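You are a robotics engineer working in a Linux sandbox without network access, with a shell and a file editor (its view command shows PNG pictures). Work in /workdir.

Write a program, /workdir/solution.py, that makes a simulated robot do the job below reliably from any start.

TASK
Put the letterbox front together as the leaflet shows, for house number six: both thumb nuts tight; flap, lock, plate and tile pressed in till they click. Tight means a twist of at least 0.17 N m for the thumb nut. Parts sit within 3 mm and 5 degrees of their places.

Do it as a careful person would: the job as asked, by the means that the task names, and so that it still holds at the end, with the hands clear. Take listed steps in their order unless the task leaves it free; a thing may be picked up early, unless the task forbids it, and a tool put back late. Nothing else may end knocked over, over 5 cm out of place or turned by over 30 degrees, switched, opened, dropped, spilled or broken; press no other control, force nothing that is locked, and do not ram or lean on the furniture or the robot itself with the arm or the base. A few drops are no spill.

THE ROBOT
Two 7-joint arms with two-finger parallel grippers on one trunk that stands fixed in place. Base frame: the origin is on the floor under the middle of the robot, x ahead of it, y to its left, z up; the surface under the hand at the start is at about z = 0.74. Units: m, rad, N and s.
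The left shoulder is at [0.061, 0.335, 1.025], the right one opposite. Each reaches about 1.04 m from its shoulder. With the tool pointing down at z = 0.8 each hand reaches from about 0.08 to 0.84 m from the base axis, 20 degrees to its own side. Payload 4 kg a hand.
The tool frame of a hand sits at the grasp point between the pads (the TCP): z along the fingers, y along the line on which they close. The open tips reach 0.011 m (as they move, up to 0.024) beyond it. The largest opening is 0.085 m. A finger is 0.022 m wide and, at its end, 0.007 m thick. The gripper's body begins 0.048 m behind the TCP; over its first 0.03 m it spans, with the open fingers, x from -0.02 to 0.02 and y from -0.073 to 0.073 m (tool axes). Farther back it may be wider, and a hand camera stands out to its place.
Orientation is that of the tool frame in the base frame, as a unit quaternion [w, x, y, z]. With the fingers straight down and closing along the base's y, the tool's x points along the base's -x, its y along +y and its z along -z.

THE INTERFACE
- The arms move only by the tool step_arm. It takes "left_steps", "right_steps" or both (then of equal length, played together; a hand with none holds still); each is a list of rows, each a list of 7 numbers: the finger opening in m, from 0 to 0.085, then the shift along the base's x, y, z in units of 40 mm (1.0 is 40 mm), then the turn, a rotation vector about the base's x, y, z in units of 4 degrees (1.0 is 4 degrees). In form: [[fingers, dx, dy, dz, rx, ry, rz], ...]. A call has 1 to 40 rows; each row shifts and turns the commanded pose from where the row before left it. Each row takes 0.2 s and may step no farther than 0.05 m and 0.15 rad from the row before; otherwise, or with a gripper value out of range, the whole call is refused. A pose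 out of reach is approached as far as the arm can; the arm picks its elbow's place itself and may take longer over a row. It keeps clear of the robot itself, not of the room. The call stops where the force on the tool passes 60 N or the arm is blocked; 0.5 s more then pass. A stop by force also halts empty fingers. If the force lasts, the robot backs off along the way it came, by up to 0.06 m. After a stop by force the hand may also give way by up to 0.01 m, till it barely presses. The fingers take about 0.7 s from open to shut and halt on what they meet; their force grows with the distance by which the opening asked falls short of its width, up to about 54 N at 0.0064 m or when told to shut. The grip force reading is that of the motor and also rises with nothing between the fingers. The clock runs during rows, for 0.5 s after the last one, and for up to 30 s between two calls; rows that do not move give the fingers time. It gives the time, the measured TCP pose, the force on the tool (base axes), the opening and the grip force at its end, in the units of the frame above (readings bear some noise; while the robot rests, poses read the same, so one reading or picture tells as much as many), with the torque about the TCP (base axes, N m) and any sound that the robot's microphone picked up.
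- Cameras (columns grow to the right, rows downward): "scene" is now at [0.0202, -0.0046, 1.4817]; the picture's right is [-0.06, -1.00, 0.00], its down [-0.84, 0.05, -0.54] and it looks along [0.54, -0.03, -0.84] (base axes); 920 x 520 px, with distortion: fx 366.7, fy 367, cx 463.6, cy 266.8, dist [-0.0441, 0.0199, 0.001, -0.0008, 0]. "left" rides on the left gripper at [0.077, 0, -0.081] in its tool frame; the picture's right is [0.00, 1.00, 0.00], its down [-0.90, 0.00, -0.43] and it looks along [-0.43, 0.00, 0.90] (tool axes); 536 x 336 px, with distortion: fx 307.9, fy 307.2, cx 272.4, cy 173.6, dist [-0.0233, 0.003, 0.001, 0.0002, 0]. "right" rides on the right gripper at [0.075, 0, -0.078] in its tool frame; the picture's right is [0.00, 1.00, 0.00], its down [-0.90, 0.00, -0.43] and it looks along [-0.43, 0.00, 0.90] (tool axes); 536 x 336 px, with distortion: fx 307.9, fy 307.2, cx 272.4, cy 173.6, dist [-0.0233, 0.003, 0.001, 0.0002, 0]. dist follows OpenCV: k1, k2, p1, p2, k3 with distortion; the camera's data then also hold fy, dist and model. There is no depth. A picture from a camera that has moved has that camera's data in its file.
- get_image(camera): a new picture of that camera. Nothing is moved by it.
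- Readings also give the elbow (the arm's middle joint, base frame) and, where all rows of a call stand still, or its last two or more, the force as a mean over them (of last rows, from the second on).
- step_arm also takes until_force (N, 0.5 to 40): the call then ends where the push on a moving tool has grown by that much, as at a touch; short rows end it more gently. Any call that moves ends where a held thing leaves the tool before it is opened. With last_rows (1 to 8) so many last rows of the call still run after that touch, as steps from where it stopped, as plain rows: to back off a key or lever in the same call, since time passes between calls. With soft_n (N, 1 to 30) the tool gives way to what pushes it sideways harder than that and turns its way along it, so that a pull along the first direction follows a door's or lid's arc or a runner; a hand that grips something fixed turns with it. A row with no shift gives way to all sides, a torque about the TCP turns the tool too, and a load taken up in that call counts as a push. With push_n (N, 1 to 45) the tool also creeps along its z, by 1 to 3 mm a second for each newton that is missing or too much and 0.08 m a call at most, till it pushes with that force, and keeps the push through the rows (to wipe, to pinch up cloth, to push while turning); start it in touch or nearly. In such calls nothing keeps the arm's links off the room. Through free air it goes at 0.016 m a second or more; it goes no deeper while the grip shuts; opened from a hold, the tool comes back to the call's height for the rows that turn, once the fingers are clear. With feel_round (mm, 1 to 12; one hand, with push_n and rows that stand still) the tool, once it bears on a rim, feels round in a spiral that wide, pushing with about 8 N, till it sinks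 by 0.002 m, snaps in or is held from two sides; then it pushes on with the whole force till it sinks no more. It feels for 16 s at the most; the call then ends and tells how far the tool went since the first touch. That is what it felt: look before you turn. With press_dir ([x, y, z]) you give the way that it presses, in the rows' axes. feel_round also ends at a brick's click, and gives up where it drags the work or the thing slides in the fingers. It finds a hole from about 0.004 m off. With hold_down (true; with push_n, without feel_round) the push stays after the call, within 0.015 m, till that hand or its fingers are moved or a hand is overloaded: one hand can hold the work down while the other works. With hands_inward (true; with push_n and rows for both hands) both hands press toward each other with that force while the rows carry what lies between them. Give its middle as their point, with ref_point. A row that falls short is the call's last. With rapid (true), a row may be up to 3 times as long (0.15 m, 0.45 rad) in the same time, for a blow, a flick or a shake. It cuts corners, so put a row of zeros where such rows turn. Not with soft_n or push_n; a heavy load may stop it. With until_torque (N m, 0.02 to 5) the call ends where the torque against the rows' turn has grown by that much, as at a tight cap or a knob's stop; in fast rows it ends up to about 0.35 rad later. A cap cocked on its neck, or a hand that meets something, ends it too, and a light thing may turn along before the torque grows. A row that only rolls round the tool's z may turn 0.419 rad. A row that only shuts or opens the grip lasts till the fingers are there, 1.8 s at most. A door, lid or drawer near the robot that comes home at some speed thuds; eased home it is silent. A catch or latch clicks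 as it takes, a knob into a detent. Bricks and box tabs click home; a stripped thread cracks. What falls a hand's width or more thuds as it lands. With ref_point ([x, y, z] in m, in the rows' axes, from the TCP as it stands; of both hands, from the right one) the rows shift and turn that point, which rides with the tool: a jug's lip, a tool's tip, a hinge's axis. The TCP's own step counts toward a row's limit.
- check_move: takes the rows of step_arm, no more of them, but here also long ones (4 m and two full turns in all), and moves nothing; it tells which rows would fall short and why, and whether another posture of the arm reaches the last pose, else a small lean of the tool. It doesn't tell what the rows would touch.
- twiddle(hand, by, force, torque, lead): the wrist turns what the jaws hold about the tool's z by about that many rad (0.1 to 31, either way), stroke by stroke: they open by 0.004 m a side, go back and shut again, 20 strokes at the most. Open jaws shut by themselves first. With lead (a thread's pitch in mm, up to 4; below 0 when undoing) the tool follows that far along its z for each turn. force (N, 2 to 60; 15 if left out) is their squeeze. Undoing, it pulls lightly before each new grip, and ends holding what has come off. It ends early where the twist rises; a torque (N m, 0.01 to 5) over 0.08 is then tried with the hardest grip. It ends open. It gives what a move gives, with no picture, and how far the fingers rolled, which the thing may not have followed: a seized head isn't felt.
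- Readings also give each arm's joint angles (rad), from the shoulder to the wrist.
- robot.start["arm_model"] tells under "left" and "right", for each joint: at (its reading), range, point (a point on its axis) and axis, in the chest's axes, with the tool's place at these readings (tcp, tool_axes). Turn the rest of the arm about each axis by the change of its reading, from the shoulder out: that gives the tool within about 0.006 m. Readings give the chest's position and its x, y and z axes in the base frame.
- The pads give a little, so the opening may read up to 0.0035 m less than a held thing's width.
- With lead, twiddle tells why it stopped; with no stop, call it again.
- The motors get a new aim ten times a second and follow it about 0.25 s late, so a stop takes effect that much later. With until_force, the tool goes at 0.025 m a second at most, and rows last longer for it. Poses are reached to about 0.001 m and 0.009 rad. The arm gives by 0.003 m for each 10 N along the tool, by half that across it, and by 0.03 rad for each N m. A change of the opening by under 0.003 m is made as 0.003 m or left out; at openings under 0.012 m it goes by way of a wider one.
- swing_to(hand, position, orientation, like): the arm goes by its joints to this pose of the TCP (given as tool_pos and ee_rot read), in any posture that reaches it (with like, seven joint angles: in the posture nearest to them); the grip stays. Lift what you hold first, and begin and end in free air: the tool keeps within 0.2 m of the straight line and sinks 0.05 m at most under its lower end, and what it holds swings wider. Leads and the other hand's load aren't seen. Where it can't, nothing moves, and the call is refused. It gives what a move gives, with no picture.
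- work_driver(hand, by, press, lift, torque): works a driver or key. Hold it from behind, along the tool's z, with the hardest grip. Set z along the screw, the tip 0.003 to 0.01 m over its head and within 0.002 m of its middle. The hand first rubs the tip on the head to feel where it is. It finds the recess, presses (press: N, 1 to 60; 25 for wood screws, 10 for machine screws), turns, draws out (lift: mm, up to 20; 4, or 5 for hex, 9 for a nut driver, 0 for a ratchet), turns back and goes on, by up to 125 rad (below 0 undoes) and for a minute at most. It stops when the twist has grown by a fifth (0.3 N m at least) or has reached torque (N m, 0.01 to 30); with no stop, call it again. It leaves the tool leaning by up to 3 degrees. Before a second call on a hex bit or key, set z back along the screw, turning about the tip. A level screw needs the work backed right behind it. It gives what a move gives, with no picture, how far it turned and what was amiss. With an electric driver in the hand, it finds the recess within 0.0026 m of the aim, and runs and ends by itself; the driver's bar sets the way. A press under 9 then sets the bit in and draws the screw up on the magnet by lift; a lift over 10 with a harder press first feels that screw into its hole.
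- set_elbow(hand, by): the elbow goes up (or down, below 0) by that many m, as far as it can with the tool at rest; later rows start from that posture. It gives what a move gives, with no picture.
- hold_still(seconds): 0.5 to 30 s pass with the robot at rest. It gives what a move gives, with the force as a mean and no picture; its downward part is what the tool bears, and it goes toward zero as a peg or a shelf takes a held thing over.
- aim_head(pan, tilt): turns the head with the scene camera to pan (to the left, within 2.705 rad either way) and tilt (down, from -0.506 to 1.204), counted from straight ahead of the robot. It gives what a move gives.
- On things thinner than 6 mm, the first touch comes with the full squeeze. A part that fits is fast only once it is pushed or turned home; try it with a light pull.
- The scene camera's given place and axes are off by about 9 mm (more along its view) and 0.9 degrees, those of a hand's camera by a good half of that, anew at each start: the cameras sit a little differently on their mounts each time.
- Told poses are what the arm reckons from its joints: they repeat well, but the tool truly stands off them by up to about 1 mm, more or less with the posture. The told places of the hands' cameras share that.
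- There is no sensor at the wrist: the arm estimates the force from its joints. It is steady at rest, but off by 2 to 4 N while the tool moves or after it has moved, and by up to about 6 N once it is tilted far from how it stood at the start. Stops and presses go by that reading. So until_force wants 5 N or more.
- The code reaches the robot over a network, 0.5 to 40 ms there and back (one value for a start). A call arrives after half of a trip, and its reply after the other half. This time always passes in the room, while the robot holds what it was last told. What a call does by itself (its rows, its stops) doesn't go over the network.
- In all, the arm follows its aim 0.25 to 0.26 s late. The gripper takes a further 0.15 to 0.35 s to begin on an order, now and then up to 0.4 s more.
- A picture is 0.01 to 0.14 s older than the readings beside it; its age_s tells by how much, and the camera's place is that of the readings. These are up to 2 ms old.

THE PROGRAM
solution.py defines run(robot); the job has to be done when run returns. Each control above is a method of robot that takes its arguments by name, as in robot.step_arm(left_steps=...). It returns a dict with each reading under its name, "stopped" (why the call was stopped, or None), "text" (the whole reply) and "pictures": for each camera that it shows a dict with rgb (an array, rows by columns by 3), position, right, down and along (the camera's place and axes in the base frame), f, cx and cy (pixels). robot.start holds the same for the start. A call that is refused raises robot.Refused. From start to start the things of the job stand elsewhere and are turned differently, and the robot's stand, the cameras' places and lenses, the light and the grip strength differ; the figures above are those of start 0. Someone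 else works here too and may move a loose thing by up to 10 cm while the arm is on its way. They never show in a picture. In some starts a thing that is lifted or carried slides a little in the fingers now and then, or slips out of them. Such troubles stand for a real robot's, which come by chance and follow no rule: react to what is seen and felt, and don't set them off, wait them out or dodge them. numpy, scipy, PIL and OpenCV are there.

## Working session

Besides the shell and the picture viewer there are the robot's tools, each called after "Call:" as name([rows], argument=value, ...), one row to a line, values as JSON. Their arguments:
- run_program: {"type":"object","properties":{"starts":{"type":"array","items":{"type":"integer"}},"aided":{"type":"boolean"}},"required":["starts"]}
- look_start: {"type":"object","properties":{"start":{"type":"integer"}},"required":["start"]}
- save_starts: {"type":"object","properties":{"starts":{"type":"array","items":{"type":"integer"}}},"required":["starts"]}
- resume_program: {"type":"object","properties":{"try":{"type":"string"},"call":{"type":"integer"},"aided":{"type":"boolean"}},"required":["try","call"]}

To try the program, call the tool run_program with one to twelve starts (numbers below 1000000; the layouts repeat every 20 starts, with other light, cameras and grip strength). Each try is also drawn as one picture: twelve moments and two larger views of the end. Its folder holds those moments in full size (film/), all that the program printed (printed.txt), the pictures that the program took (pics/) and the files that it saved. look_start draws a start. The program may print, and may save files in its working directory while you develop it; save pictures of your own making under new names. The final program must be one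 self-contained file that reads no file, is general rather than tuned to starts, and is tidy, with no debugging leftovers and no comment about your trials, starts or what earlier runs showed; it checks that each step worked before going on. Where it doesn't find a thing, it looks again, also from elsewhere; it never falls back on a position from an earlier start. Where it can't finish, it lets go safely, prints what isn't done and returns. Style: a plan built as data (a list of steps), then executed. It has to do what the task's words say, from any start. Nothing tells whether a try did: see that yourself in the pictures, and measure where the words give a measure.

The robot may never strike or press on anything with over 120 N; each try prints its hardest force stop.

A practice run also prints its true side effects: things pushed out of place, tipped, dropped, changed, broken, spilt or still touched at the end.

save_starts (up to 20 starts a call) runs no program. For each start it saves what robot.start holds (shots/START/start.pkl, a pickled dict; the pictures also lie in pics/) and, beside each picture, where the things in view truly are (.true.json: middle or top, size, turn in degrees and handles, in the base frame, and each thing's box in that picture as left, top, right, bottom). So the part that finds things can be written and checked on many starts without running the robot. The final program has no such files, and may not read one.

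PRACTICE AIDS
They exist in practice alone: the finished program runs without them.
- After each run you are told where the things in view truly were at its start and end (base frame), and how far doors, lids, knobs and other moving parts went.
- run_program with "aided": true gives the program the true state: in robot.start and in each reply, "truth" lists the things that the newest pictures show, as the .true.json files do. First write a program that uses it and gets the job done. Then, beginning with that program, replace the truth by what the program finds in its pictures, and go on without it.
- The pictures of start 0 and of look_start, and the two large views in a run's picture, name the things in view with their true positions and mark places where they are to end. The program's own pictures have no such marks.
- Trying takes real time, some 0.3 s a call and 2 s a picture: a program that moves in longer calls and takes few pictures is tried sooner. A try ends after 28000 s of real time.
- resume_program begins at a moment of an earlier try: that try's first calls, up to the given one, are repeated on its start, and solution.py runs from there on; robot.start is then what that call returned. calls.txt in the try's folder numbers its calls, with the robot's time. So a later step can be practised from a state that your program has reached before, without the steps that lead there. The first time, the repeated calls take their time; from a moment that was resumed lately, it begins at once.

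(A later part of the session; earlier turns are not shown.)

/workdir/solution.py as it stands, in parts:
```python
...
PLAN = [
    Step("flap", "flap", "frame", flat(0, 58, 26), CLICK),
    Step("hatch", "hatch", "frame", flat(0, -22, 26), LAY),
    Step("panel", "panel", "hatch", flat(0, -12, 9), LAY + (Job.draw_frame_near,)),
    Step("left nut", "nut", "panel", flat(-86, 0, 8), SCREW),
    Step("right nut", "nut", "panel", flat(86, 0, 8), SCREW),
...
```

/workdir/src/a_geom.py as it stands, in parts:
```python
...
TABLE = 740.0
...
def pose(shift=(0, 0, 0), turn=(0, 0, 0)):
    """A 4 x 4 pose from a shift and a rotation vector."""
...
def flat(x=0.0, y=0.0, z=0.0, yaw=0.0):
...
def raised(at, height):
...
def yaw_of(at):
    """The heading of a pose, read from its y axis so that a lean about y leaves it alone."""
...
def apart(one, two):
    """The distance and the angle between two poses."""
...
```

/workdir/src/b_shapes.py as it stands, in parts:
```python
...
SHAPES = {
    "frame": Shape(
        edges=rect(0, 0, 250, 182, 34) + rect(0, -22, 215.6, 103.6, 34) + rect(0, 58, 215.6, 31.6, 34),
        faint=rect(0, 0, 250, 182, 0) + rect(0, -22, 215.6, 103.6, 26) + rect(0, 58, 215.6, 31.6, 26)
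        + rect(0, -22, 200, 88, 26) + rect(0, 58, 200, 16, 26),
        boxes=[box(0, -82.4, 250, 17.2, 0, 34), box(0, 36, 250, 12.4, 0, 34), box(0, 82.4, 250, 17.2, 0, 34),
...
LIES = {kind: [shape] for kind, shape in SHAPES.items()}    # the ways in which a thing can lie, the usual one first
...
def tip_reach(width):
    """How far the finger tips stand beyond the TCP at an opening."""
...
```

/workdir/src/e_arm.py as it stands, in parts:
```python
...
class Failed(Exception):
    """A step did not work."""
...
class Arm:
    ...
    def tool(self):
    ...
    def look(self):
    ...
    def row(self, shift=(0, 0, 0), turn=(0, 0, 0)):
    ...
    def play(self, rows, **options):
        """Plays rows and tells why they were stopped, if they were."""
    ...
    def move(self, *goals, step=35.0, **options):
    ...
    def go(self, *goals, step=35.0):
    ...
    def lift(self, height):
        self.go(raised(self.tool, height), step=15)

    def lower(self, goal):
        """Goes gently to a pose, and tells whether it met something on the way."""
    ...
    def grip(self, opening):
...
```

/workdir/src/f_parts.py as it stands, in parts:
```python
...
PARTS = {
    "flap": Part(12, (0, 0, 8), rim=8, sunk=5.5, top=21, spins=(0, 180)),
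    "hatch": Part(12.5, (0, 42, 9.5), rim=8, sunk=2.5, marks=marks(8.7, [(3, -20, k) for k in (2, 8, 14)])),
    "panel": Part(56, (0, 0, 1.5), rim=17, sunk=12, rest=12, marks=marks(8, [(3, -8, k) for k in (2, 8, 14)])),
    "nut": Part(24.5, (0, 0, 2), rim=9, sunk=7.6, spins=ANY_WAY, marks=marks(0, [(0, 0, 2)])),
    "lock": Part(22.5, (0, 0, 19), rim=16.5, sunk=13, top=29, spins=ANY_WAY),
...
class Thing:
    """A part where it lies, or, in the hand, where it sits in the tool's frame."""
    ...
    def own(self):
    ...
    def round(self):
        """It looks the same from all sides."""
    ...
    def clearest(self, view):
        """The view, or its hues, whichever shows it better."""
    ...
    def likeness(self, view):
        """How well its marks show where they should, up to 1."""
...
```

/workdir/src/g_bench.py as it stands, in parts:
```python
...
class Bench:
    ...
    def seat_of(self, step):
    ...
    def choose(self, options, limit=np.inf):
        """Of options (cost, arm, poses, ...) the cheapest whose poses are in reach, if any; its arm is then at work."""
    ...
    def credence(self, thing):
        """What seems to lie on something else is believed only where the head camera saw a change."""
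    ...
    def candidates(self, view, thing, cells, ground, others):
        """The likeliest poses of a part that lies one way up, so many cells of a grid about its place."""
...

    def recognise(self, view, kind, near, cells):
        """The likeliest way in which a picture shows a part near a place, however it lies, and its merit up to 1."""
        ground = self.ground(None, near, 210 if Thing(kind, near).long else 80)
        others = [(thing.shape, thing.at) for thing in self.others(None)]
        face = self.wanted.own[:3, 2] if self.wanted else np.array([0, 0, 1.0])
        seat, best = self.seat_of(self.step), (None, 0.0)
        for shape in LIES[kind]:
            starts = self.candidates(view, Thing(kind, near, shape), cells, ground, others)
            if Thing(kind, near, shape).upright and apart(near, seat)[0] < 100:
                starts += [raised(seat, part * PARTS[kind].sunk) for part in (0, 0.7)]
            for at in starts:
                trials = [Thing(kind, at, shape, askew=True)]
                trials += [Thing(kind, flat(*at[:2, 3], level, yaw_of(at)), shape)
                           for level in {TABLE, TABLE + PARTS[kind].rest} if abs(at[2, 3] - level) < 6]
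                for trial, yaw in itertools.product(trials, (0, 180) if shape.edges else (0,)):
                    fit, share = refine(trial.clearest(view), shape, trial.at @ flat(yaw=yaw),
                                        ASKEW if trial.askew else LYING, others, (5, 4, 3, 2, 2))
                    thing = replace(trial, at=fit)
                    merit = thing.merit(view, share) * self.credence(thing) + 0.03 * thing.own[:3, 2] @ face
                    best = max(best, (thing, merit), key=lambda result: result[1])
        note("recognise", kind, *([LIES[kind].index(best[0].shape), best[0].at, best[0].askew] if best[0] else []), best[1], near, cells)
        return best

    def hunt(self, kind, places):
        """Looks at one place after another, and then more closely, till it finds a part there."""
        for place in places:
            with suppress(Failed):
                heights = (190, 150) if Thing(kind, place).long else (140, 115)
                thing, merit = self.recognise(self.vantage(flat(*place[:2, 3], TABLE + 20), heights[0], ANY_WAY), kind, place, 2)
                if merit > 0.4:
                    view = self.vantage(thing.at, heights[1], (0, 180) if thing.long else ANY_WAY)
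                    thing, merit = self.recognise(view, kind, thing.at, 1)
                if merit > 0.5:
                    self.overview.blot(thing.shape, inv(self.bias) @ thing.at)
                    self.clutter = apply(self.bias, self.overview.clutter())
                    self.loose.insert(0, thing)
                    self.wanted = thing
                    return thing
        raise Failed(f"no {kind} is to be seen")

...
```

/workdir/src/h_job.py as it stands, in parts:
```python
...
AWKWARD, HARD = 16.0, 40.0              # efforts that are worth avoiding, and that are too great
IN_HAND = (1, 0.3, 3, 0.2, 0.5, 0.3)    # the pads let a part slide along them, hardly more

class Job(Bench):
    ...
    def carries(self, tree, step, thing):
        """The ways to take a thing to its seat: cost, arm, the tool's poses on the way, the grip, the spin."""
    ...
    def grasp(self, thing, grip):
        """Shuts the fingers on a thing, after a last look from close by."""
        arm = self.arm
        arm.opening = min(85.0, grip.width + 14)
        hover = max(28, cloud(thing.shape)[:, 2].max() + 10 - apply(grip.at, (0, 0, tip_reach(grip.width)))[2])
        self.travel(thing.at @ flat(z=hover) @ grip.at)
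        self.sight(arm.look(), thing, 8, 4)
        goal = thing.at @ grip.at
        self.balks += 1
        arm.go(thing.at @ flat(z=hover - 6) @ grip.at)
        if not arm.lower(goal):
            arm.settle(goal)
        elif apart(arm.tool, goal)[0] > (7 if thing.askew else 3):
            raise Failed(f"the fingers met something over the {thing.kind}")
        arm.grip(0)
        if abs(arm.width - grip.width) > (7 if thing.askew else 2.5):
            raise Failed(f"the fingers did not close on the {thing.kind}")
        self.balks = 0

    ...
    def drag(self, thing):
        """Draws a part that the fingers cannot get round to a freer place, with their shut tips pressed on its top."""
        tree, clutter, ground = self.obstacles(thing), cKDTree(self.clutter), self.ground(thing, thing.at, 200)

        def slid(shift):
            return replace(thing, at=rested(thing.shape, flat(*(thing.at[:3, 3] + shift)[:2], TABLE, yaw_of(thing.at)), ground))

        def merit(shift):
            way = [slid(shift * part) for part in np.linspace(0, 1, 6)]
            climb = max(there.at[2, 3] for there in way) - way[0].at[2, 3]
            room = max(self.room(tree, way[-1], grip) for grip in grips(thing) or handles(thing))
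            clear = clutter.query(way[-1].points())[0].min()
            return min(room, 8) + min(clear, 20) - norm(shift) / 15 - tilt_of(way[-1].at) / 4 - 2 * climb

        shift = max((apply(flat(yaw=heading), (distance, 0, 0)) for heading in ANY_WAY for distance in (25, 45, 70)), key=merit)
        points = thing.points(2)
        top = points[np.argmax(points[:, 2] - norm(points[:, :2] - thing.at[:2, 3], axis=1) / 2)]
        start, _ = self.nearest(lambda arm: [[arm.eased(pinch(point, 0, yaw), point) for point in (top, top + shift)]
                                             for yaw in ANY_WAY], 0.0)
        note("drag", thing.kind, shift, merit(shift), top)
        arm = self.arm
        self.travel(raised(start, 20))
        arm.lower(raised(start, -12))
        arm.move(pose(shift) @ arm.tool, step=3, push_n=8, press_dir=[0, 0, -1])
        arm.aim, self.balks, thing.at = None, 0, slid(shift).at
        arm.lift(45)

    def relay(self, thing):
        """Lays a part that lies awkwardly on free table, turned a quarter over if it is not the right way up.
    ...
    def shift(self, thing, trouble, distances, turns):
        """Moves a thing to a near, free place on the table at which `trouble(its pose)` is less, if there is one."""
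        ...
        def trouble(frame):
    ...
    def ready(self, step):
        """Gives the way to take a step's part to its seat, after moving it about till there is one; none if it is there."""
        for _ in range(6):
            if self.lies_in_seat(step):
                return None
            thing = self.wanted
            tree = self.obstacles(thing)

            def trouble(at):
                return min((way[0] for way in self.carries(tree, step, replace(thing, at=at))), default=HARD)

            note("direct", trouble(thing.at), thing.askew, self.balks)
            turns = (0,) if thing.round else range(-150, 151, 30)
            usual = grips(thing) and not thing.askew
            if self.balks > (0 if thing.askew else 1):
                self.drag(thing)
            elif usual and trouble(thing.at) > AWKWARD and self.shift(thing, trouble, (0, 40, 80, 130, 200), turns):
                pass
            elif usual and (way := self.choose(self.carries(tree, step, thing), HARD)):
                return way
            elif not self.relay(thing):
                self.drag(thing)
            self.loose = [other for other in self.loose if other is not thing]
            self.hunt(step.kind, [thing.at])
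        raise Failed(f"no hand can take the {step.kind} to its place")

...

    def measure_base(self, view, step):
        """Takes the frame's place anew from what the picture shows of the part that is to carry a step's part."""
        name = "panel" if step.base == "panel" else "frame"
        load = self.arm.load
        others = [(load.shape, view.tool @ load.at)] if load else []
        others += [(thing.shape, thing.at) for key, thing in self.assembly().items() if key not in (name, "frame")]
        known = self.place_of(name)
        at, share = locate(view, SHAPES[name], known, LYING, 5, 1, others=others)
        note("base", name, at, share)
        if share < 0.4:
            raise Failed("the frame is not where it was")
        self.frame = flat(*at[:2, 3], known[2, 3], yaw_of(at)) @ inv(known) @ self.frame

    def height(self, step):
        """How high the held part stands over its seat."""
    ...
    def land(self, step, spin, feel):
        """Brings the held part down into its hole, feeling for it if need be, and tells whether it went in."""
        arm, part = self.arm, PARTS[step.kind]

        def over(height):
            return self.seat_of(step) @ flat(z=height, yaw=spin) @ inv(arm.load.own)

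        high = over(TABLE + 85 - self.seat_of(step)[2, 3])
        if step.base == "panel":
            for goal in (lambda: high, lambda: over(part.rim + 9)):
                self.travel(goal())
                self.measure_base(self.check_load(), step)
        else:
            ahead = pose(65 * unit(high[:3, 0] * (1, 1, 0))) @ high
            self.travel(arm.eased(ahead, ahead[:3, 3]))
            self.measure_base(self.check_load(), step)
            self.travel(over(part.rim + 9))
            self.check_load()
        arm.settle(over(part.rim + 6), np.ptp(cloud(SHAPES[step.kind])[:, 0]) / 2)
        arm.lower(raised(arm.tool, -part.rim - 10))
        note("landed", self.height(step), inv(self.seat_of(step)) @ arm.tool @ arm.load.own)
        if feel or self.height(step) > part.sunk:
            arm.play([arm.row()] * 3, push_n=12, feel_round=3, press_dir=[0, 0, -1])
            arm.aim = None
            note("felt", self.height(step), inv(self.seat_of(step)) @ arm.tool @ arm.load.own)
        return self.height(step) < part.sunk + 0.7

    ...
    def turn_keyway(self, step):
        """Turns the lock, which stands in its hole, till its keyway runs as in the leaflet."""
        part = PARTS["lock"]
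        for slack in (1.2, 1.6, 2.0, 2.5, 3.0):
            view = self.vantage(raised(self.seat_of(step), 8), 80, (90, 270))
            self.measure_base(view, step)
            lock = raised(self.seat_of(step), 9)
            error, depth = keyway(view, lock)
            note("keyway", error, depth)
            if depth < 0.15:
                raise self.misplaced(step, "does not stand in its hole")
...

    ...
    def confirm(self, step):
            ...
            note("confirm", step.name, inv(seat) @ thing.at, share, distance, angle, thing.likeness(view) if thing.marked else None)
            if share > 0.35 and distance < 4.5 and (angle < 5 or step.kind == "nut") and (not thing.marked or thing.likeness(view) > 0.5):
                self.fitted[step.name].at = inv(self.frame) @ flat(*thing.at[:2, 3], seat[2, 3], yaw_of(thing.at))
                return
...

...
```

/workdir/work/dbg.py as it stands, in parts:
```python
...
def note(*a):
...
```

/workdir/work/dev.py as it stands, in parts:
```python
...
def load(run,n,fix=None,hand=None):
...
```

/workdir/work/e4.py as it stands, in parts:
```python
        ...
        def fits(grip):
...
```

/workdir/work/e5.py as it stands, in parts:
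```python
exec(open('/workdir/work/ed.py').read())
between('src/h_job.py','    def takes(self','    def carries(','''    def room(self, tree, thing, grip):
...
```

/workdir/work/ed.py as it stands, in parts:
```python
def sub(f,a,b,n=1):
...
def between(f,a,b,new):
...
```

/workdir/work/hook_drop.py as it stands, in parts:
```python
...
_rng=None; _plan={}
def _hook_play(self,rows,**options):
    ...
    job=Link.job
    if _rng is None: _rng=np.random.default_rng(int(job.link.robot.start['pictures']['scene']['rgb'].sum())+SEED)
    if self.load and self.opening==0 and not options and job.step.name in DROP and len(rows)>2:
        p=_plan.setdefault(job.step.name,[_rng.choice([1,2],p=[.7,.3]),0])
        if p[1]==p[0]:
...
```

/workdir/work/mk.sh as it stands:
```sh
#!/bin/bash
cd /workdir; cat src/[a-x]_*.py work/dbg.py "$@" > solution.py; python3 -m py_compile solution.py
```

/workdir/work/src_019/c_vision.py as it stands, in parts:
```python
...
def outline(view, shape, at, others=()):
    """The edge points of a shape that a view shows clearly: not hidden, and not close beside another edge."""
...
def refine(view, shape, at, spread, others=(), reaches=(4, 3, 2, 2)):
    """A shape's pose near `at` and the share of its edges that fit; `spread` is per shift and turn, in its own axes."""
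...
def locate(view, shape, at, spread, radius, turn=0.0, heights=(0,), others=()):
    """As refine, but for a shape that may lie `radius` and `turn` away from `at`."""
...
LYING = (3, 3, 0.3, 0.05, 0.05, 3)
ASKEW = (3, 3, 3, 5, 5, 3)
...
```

```bash
cd /workdir && for k in flap hatch panel; do echo $k; grep -h "^# confirm $k" runs/01[89]_*/log.txt runs/020_*/log.txt | sed -E 's/.*\] //' | awk '{printf "%s/%s ",$1,$2}' | tr ' ' '\n' | sort | tr '\n' ' '; echo; done
cat > work/t27.py <<'E'
exec(open('/workdir/work/dev.py').read())
import re
from multiprocessing import Pool
def job(a):
    run,n,kind=a
    v=load(run,n); s=v.state
    k,at,li,_=s['load']
    others=[(LIES[k][li],v.tool@at)]+[(SHAPES[k2],s['frame']@a2) for k2,a2 in s['fitted'].values()]
    at,share=locate(v,SHAPES['frame'],s['frame'],LYING,5,1,others=others)
    sh0=refine(v,SHAPES['frame'],s['frame'],LYING,others)[1]
    bad=[refine(v,SHAPES['frame'],s['frame']@flat(x,y,0,t),LYING,others)[1] for x,y,t in ((20,15,8),(-15,-25,-12),(30,5,3),(5,-30,20))]
    return kind,round(share,2),round(sh0,2),round(apart(at,s['frame'])[0],1),np.round(bad,2).max(),len(outline(v,SHAPES['frame'],s['frame'],others))
jobs=[]
for d in sorted(glob.glob('/workdir/runs/020_*')):
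    L=open(d+'/log.txt').read().split('\n')
    for i,l in enumerate(L):
        m=re.match(r'# held (flap|hatch|panel)',l)
        if m and not L[i+1].startswith('# base') and not L[i+1].startswith('# SLID'):
            n=int(re.match(r'  \[(\d+)\]',L[i-1]).group(1)); jobs.append((os.path.basename(d),n,m.group(1)))
with Pool(8) as p: R=p.map(job,jobs)
for k in ('flap','hatch','panel'): print(k,[tuple(float(x) for x in r[1:]) for r in R if r[0]==k])
E
python3 work/t27.py
```

```text
flap
0.46/2.49 0.46/None 0.47/None 0.48/2.34 0.48/2.64 0.48/3.15 0.48/3.20 0.50/1.64 0.50/3.69 0.50/None 0.50/None 0.51/2.25 0.51/2.25 0.51/2.44 0.51/2.93 0.51/3.17 0.51/3.25 0.52/None 0.53/3.00 0.53/None 0.53/None 0.54/None 0.55/2.49 0.55/2.69 0.55/None 0.56/1.08 0.58/5.26 0.60/2.16 0.60/3.56 0.61/3.32 0.62/3.22 0.62/None 0.65/None 0.66/3.09 
hatch
0.62/2.37 0.67/0.88 0.68/1.84 0.72/2.38 0.74/1.16 0.77/0.87 0.77/0.99 0.77/1.90 0.77/2.29 0.79/1.74 0.79/2.17 0.80/0.85 0.81/0.86 0.82/0.89 0.82/2.10 0.83/0.88 0.83/1.45 0.83/1.89 0.84/0.85 0.84/1.68 0.85/0.91 0.86/1.96 0.88/1.74 0.88/1.77 0.93/0.56 0.93/0.88 0.94/0.89 0.94/0.90 0.94/1.29 0.95/1.41 
panel
0.13/0.70 0.22/6.65 0.44/8.20 0.49/4.29 0.51/8.23 0.81/0.97 0.83/0.96 0.83/0.97 0.83/1.38 0.84/1.74 0.88/0.93 0.88/0.95 0.89/0.96 0.89/1.31 0.89/1.51 0.90/0.99 0.90/1.32 0.90/2.20 0.91/1.00 0.92/0.85 0.92/0.92 0.92/0.94 0.92/1.40 0.93/1.47 0.94/0.94 0.94/1.30 0.94/1.42 0.95/0.79 0.96/1.51 
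flap [(0.91, 0.91, 0.4, 0.31, 68.0), (0.85, 0.85, 0.5, 0.23, 94.0), (0.85, 0.85, 0.5, 0.24, 68.0), (0.95, 0.93, 1.4, 0.23, 83.0), (0.96, 0.95, 1.4, 0.29, 75.0), (0.8, 0.78, 2.7, 0.26, 82.0), (0.91, 0.91, 0.7, 0.31, 92.0), (0.89, 0.89, 0.9, 0.36, 90.0), (0.92, 0.9, 1.4, 0.19, 92.0), (0.95, 0.95, 0.4, 0.2, 93.0), (0.98, 0.95, 1.0, 0.39, 86.0), (0.84, 0.84, 0.4, 0.22, 57.0), (0.96, 0.96, 0.4, 0.35, 55.0)]
hatch [(0.94, 0.94, 0.2, 0.11, 79.0), (0.9, 0.9, 0.4, 0.11, 105.0), (0.82, 0.82, 0.7, 0.08, 98.0), (1.0, 1.0, 0.4, 0.91, 105.0), (1.0, 1.0, 0.7, 0.91, 105.0), (0.86, 0.86, 0.4, 0.06, 77.0), (0.96, 0.96, 0.1, 0.09, 75.0), (0.99, 0.94, 0.6, 0.1, 106.0), (1.0, 1.0, 0.2, 0.89, 114.0), (1.0, 1.0, 0.9, 0.23, 105.0), (0.97, 0.88, 2.4, 0.1, 78.0)]
panel [(0.93, 0.91, 1.3, 0.11, 70.0), (0.8, 0.64, 1.6, 0.16, 64.0), (0.95, 0.95, 0.5, 0.1, 60.0), (0.99, 0.99, 0.3, 0.3, 76.0), (0.91, 0.91, 0.3, 0.83, 67.0), (1.0, 1.0, 0.4, 0.23, 55.0), (0.97, 0.97, 1.0, 0.18, 68.0), (1.0, 1.0, 0.4, 0.27, 82.0), (0.92, 0.92, 0.2, 0.27, 78.0), (1.0, 1.0, 0.5, 0.14, 53.0)]
```

```bash
cd /workdir && cat work/ed.py && cp -r src work/src_020 && cat > work/e6.py <<'E'
exec(open('/workdir/work/ed.py').read())
sub('h_job','''        arm.go(thing.at @ flat(z=hover - 6) @ grip.at)
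        if not arm.lower(goal):
''','''        arm.go(thing.at @ flat(z=hover - 6) @ grip.at)
        if thing.askew and thing.kind == "panel":
            felt = arm.lower(thing.at @ flat(z=-10) @ grip.at)
            arm.move(raised(arm.tool, 1 + tip_reach(grip.width) - tip_reach(arm.opening)) if felt else raised(goal, -3))
        elif not arm.lower(goal):
''')
sub('h_job','''    def measure_base(self, view, step):
''','''    def measure_base(self, view, step, radius=5):
''')
sub('h_job','''known, LYING, 5, 1, others=others)''','''known, LYING, radius, radius / 4, others=others)''')
sub('h_job','''        if feel or self.height(step) > part.sunk:
            arm.play([arm.row()] * 3, push_n=12, feel_round=3, press_dir=[0, 0, -1])
            arm.aim = None
''','''        self.measure_base(arm.look(), step)
        if feel or self.height(step) > part.sunk:
            upright = arm.tool
            arm.play([arm.row()] * 3, push_n=12, feel_round=3, press_dir=DOWNWARD)
            arm.aim = None
            if step.kind == "panel":    # one of its holes may have found its stud and the other not
                note("before wiggle", self.height(step), inv(self.seat_of(step)) @ arm.tool @ arm.load.own)
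                arm.move(*(pose(arm.tool[:3, 3]) @ flat(yaw=turn) @ pose(-upright[:3, 3]) @ upright
                           for turn in (0, 1, 2, 1, 0, -1, -2, -1, 0)), push_n=10, press_dir=DOWNWARD)
                arm.aim = None
''')
sub('h_job','''step=3, push_n=8, press_dir=[0, 0, -1])''','''step=3, push_n=8, press_dir=DOWNWARD)''')
sub('h_job','''IN_HAND = (''','''DOWNWARD = [0, 0, -1]
IN_HAND = (''')
sub('h_job','''            self.measure_base(view, step)
            seat, rest =''','''            self.measure_base(view, step, 16 if step.kind == "nut" else 5)
            seat, rest =''')
sub('h_job','''            if share > 0.35 and distance < 4.5 and (angle < 5 or step.kind == "nut") and (not thing.marked or thing.likeness(view) > 0.5):
''','''            if (share > (0.65 if step.kind == "panel" else 0.35) and distance < 4.5 and (angle < 5 or step.kind == "nut")
                    and (not thing.marked or thing.likeness(view) > 0.5)):
''')
sub('h_job','''            elif usual and trouble(thing.at) > AWKWARD and self.shift(thing, trouble, (0, 40, 80, 130, 200), turns):
                pass
            elif usual and (way := self.choose(self.carries(tree, step, thing), HARD)):
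                return way
            elif not self.relay(thing):
                self.drag(thing)
''','''            elif not (usual and trouble(thing.at) > AWKWARD and self.shift(thing, trouble, (0, 40, 80, 130, 200), turns)):
                way = usual and self.choose(self.carries(tree, step, thing), HARD)
                if way:
                    return way
                if not self.relay(thing):
                    self.drag(thing)
''')
sub('e_arm','''        self.go(raised(self.tool, height), step=15)
''','''        low = self.tool
        stopped = self.move(raised(low, height), step=15)
        if stopped or self.tool[2, 3] < low[2, 3] + height / 2:
            raise Failed(f"the {self.name} hand did not get clear: {stopped or 'out of reach'}")
''')
between('g_bench','    def recognise(self','    def hunt(self','''    def fits(self, view, start, others):
        """Yields the ways to fit a part to a picture, aslant as it starts or flat on a level near by, with their shares."""
        eye, at, rest = view.camera[:3, 3], start.at, PARTS[start.kind].rest
        trials = [(replace(start, askew=True), ASKEW)]
        for level in {0, rest, 35, 43}:
            if abs(at[2, 3] - TABLE - level) < (12 if start.long else 8):
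                place = eye + (at[:3, 3] - eye) * (TABLE + level - eye[2]) / (at[2, 3] - eye[2])
                trials.append((replace(start, at=flat(*place, yaw_of(at)), askew=level > rest), LYING))
        for (trial, spread), yaw in itertools.product(trials, (0, 180) if start.shape.edges else (0,)):
            fit, share = refine(trial.clearest(view), trial.shape, trial.at @ flat(yaw=yaw), spread, others, (5, 4, 3, 2, 2))
            yield replace(trial, at=fit), share

    def recognise(self, view, kind, near, cells):
        """The likeliest way in which a picture shows a part near a place, however it lies, and its merit up to 1."""
        ground = self.ground(None, near, 210 if Thing(kind, near).long else 80)
        others = [(thing.shape, thing.at) for thing in self.others(None)]
        face = self.wanted.own[:3, 2] if self.wanted else np.array([0, 0, 1.0])
        seat, best = self.seat_of(self.step), (None, 0.0)
        for shape in LIES[kind]:
            starts = [near] + self.candidates(view, Thing(kind, near, shape), cells, ground, others)
            if Thing(kind, near, shape).upright and apart(near, seat)[0] < 100:
                starts += [raised(seat, part * PARTS[kind].sunk) for part in (0, 0.7)]
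            for at in starts:
                for thing, share in self.fits(view, Thing(kind, at, shape), others):
                    merit = thing.merit(view, share) * self.credence(thing) + 0.03 * thing.own[:3, 2] @ face
                    best = max(best, (thing, merit), key=lambda result: result[1])
        note("recognise", kind, *([LIES[kind].index(best[0].shape), best[0].at, best[0].askew] if best[0] else []), best[1], near, cells)
        return best

''')
E
python3 work/e6.py && sed -n '/^def search/,/^def refine/p' src/c_vision.py
```

```text
def sub(f,a,b,n=1):
    f='/workdir/'+f; s=open(f).read(); assert s.count(a)>=1,(f,a); assert n==0 or s.count(a)==n,(f,a,s.count(a)); open(f,'w').write(s.replace(a,b))
def between(f,a,b,new):
    f='/workdir/'+f; s=open(f).read(); i=s.index(a); j=len(s) if b is None else s.index(b,i); open(f,'w').write(s[:i]+new+s[j:])Traceback (most recent call last):
  File "/workdir/work/e6.py", line 2, in <module>
    sub('h_job','''        arm.go(thing.at @ flat(z=hover - 6) @ grip.at)
    ~~~^^^^^^^^^^^^^^^^^^^^^^^^^^^^^^^^^^^^^^^^^^^^^^^^^^^^^^^^^^^^^^^^^^
            if not arm.lower(goal):
            ^^^^^^^^^^^^^^^^^^^^^^^
    ...<4 lines>...
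            elif not arm.lower(goal):
            ^^^^^^^^^^^^^^^^^^^^^^^^^
    ''')
    ^^^^
  File "<string>", line 2, in sub
FileNotFoundError: [Errno 2] No such file or directory: '/workdir/h_job'
```

```bash
cd /workdir && cat > work/ed.py <<'E'
def _p(f): return '/workdir/'+(f if '/' in f else 'src/'+f+'.py')
def sub(f,a,b,n=1):
    f=_p(f); s=open(f).read(); assert s.count(a)>=1,(f,a); assert n==0 or s.count(a)==n,(f,a,s.count(a)); open(f,'w').write(s.replace(a,b))
def between(f,a,b,new):
    f=_p(f); s=open(f).read(); i=s.index(a); j=len(s) if b is None else s.index(b,i); open(f,'w').write(s[:i]+new+s[j:])
E
python3 - <<'E'
s=open('/workdir/work/e6.py').read()
s=s.replace('''            upright = arm.tool
''','')
s=s.replace('''arm.move(*(pose(arm.tool[:3, 3]) @ flat(yaw=turn) @ pose(-upright[:3, 3]) @ upright
                           for turn in (0, 1, 2, 1, 0, -1, -2, -1, 0)), push_n=10, press_dir=DOWNWARD)
                arm.aim = None
''','''turns = [0] * 2 + [0.7] * 3 + [-0.7] * 6 + [0.7] * 3 + [0] * 2
                arm.play([arm.row(turn=(0, 0, turn)) for turn in turns], push_n=10, press_dir=DOWNWARD)
''')
open('/workdir/work/e6.py','w').write(s)
E
python3 work/e6.py && sed -n '/^def search/,/^def refine/p' src/c_vision.py; cat src/d_finder.py
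```

```text
def search(view, points, at, radius, turn, heights):
    """Yields the likeliest poses of edge points, with their merits, for `at` shifted, turned and raised so far."""
    step = max(1.0, 2.2 * norm(at[:3, 3] - view.camera[:3, 3]) / view.focus[0])
    yaws = span(turn, min(5.0, np.degrees(1.5 * step / norm(points[:, :2], axis=1).mean())))
    starts = [pose(at[:3, 3]) @ flat(z=height, yaw=yaw) @ pose(-at[:3, 3]) @ at for yaw in yaws for height in heights]
    shifts = np.array(list(itertools.product(span(radius, step), span(radius, step), [0.0])))
    points, to_camera = points[::max(1, len(points) // 150)], inv(view.camera)
    merits = np.zeros((len(starts), len(shifts)))
    for start, merit in zip(starts, merits):
        way = in_picture(view, to_camera @ start, points)[1]
        pixels = view.pixels(apply(to_camera @ start, points[:, :3]) + (shifts @ to_camera[:3, :3].T)[:, None])
        weights = np.c_[way[:, 1] ** 2, -way[:, 0] * way[:, 1], way[:, 0] ** 2]
        strength = np.sqrt(np.maximum((sample(view.slopes, pixels) * weights).sum(2), 0))
        merit[:] = (strength / (strength + 6)).mean(1)
    for index in np.argsort(-merits.ravel())[:400]:
        yield pose(shifts[index % len(shifts)]) @ starts[index // len(shifts)], merits.flat[index]


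def distinct(trials, points, count):
    """The first `count` poses among trials that put the points in clearly different places."""
    out = []
    for at, _ in trials:
        if all(norm(apply(at, points) - apply(other, points), axis=1).mean() > 3 for other in out):
            out.append(at)
            if len(out) == count:
                break
    return out


def refine(view, shape, at, spread, others=(), reaches=(4, 3, 2, 2)):


# ---------------------------------------------------------------- finding the parts from afar

AREA = flat(580, 60, TABLE), 460, 620   # the middle and the half sides of what the hands can get at


def ramp(values, start, full):
    return np.clip((values - start) / (full - start), 0, 1).astype(np.float32)


def average(image, boxes, yaw, step):
    """For each place in a picture of the table, its mean over the ground that boxes cover, turned about that place."""
    half = max(norm(np.abs(corners).max(0)[:2]) for corners in boxes)
    x, y = np.meshgrid(span(half, step), span(half, step))
    local = apply(flat(yaw=-yaw), np.stack([x, y, 0 * x], -1))[..., :2]
    mask = np.any([((local >= low[:2]) & (local <= high[:2])).all(-1) for low, high in boxes], 0)
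    return np.maximum(cv2.filter2D(image, -1, np.float32(mask / mask.sum()), borderType=cv2.BORDER_CONSTANT), 0)


def fence(length, width, gap, thick=8):
    """Boxes that run round a rectangle at a distance."""
    x, y = (length + thick) / 2 + gap, (width + thick) / 2 + gap
    return [box(i * x, j * y, 2 * x * abs(j) + thick, 2 * y * abs(i) + thick, 0, 0)
            for i, j in ((-1, 0), (1, 0), (0, -1), (0, 1))]


@dataclass
class Patch:
    """How a thing shows from afar: one material on its face, another all round it."""
    material: str
    face: list
    ground: str
    around: list
    height: float
    period: float = 180.0
    least: float = 0.0      # a face that is filled no more than this counts for nothing
    crowded: float = 0.0    # what a side counts for when something else lies right beside it


PATCHES = {
    "frame": Patch("pale", SHAPES["frame"].boxes, "wood", fence(250, 182, 22), 30, 360, 0.5, 0.6),
    "hatch": Patch("pale", [box(0, 0, 208, 96, 0, 0)], "wood", fence(214, 102, 10), 9),
    "panel": Patch("pale", [box(0, 0, 196, 50, 0, 0)], "wood", fence(202, 56, 8), 18),
    "flap": Patch("dark", [box(0, 0, 208, 26, 0, 0)], "wood", fence(214, 30, 6), 6),
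    "plate": Patch("blue", [box(0, 0, 48, 24, 0, 0)], "bare", fence(50, 24, 8), 9),
    "tile": Patch("speck", [box(0, 0, 34, 44, 0, 0)], "bare", fence(34, 44, 8), 9),
    "nut": Patch("speck", [box(0, 0, 20, 20, 0, 0)], "bare", fence(24, 24, 6), 11, 5),
    "lock": Patch("brass", [box(0, 0, 20, 16, 0, 0)], "bare", fence(28, 22, 6), 11),
}


class Overview:
    """A picture of the table from afar, with a map for each material of how surely the pixels show it."""

    def __init__(self, view):
        self.view = view
        red, green, blue = np.moveaxis(np.log(cv2.GaussianBlur(view.rgb, (0, 0), 0.6) + 8), 2, 0)
        traits = np.dstack([(red + green + blue) / 3, red - green, green - blue])
        ahead = view.plane(traits, flat(500, 50, TABLE), 280, 380, 8).reshape(-1, 3)
        ahead = ahead[ahead[:, 0] > 0]
        low, high = np.percentile(ahead[:, 1], (60, 90))
        wood = np.median(ahead[(ahead[:, 1] >= low) & (ahead[:, 1] <= high)], 0)
        light, redness, yellowness = np.moveaxis(traits - wood, 2, 0)
        pallor = -redness - yellowness
        window = int(82.5 * view.focus[0] / (view.camera[2, 3] - TABLE)) | 1
        sheen = cv2.medianBlur(np.uint8(np.clip(pallor, 0, 0.3) * 800), min(window, 151)) / 800
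        plain, speck = ramp(pallor, 0.12, 0.28), ramp(pallor - sheen, 0.08, 0.22)
        coloured = ramp(yellowness - redness, 0.1, 0.24)

        self.maps = {"wood": 1 - np.maximum(plain, coloured), "bare": 1 - np.maximum((plain + speck) / 2, coloured),
                     "pale": plain * ramp(light, -0.05, 0.2), "dark": plain * ramp(light, 0.15, -0.05),
                     "speck": speck, "blue": ramp(pallor, 0.45, 0.7),
                     "brass": np.maximum(ramp(yellowness - np.abs(redness), 0.03, 0.12), 0.6 * speck)}
        self.top = np.uint8((np.abs(redness) < 0.05) & (np.abs(pallor) < 0.1) & (light > -0.3))
        self.news = None

    def compare(self, earlier):
        """Maps where things show now that an earlier picture from the same place did not show."""
        low, high = cv2.erode(earlier.tone, np.ones((3, 3))), cv2.dilate(earlier.tone, np.ones((3, 3)))
        change = norm(self.view.tone - np.clip(self.view.tone, low, high), axis=2)
        self.news = cv2.morphologyEx(ramp(change, 6, 16) * np.float32(self.maps["wood"] < 0.7), cv2.MORPH_CLOSE, np.ones((5, 5)))

    def newness(self, shape, at):
        """How much of a thing would lie where the picture has changed."""
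        return sample(self.news, self.view.project(apply(at, cloud(shape)))[None]).mean()

    def changes(self, shape, step=3.0):
        """The places of the changes that are most like a thing in size."""
        middle, half_x, half_y = AREA
        _, _, facts, middles = cv2.connectedComponentsWithStats(np.uint8(self.level(self.news, 26, step) > 0.5))
        misfits = np.abs(np.log(facts[1:, cv2.CC_STAT_AREA] * step ** 2 / np.ptp(cloud(shape)[:, :2], axis=0).prod()))
        return [middle @ flat(*(middles[1 + i] * step - (half_x, half_y)), 26) for i in np.argsort(misfits)[:3]
                if misfits[i] < 3]

    def mask(self, pixels):
        out = np.zeros(self.view.rgb.shape[:2], np.float32)
        return cv2.fillConvexPoly(out, cv2.convexHull(np.round(pixels).astype(np.int32)), 1.0)

    def level(self, image, height, step):
        middle, half_x, half_y = AREA
        return self.view.plane(image, raised(middle, height), half_x, half_y, step)

    def spot(self, name, step=3.0):
        """The pose on the table at which a thing matches best, and how well it does, from 0 to 1."""
        patch, (middle, half_x, half_y) = PATCHES[name], AREA
        face, around = (self.level(self.maps[key], patch.height, step) for key in (patch.material, patch.ground))
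        best = middle, 0.0
        for yaw in np.arange(0, patch.period, 5):
            sides = np.sort([average(around, [side], yaw, step) for side in patch.around], 0)
            sides[0] += patch.crowded * (1 - sides[0])
            match = ramp(average(face, patch.face, yaw, step), patch.least, 1) * np.sqrt(sides.prod(0))
            _, merit, _, (column, row) = cv2.minMaxLoc(match)
            if merit > best[1]:
                best = middle @ flat(span(half_x, step)[column], span(half_y, step)[row], 0, yaw), merit
        return best

    def blot(self, shape, at):
        """Paints a thing that has been found over with bare table."""
        covered = cv2.dilate(self.mask(self.view.project(apply(at, cloud(shape)))), np.ones((7, 7))) > 0
        for key, values in self.maps.items():
            values[covered] = key in ("wood", "bare")

    def clutter(self, step=10.0):
        """Points that may lie within the things not painted over, and points beyond the table's edge.

        The tallest things are leaflets, which lean back.
        """
        middle, half_x, half_y = AREA
        layers = [self.level(self.maps["wood"], height, step) < 0.1 for height in np.arange(0, 280, step)]
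        _, labels, facts, _ = cv2.connectedComponentsWithStats(cv2.morphologyEx(self.top, cv2.MORPH_OPEN, np.ones((5, 5))))
        table = self.mask(np.argwhere((labels > 0) & (facts[labels, cv2.CC_STAT_AREA] > 3000))[:, ::-1])
        table = self.level(cv2.erode(table, np.ones((13, 13))), 0, step) > 0.5
        solid = np.logical_and.accumulate([table & layer for layer in layers])
        layer, row, column = np.nonzero(solid)
        points = apply(middle, np.c_[span(half_x, step)[column], span(half_y, step)[row], layer * step])
        points[:, :2] += unit(points[:, :2]) * (0.45 * step * layer * solid[-1, row, column])[:, None]
        row, column = np.nonzero(~table)
        return np.vstack([points, apply(middle, np.c_[span(half_x, step)[column], span(half_y, step)[row], 0 * row - 12])])
```

```bash
cd /workdir && python3 - <<'E'
s=open('work/hook_drop.py').read()
s=s.replace("p=_plan.setdefault(job.step.name,[_rng.choice([1,2],p=[.7,.3]),0])","p=_plan.setdefault(job.step.name,[_rng.choice([1,2,-1],p=[.7*PD,.3*PD,1-PD]),0])")
s=s.replace("_rng=np.random.default_rng(int(job.link.robot.start['pictures']['scene']['rgb'].sum())+SEED)","_rng=np.random.default_rng(int(np.asarray(job.link.robot.start['pictures']['scene']['rgb'],float).sum())+SEED)")
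open('work/hook_drop.py','w').write(s)
open('work/hook_cfg.py','w').write("SEED=1\nPD=0.6\nDROP={s.name for s in PLAN}\n")
E
bash work/mk.sh work/hook_cfg.py work/hook_drop.py; tail -25 solution.py | head -8
```

```text
PD=0.6
DROP={s.name for s in PLAN}


# ---- dev only: let parts fall on the way
_play=Arm.play
_rng=None; _plan={}
def _hook_play(self,rows,**options):
```

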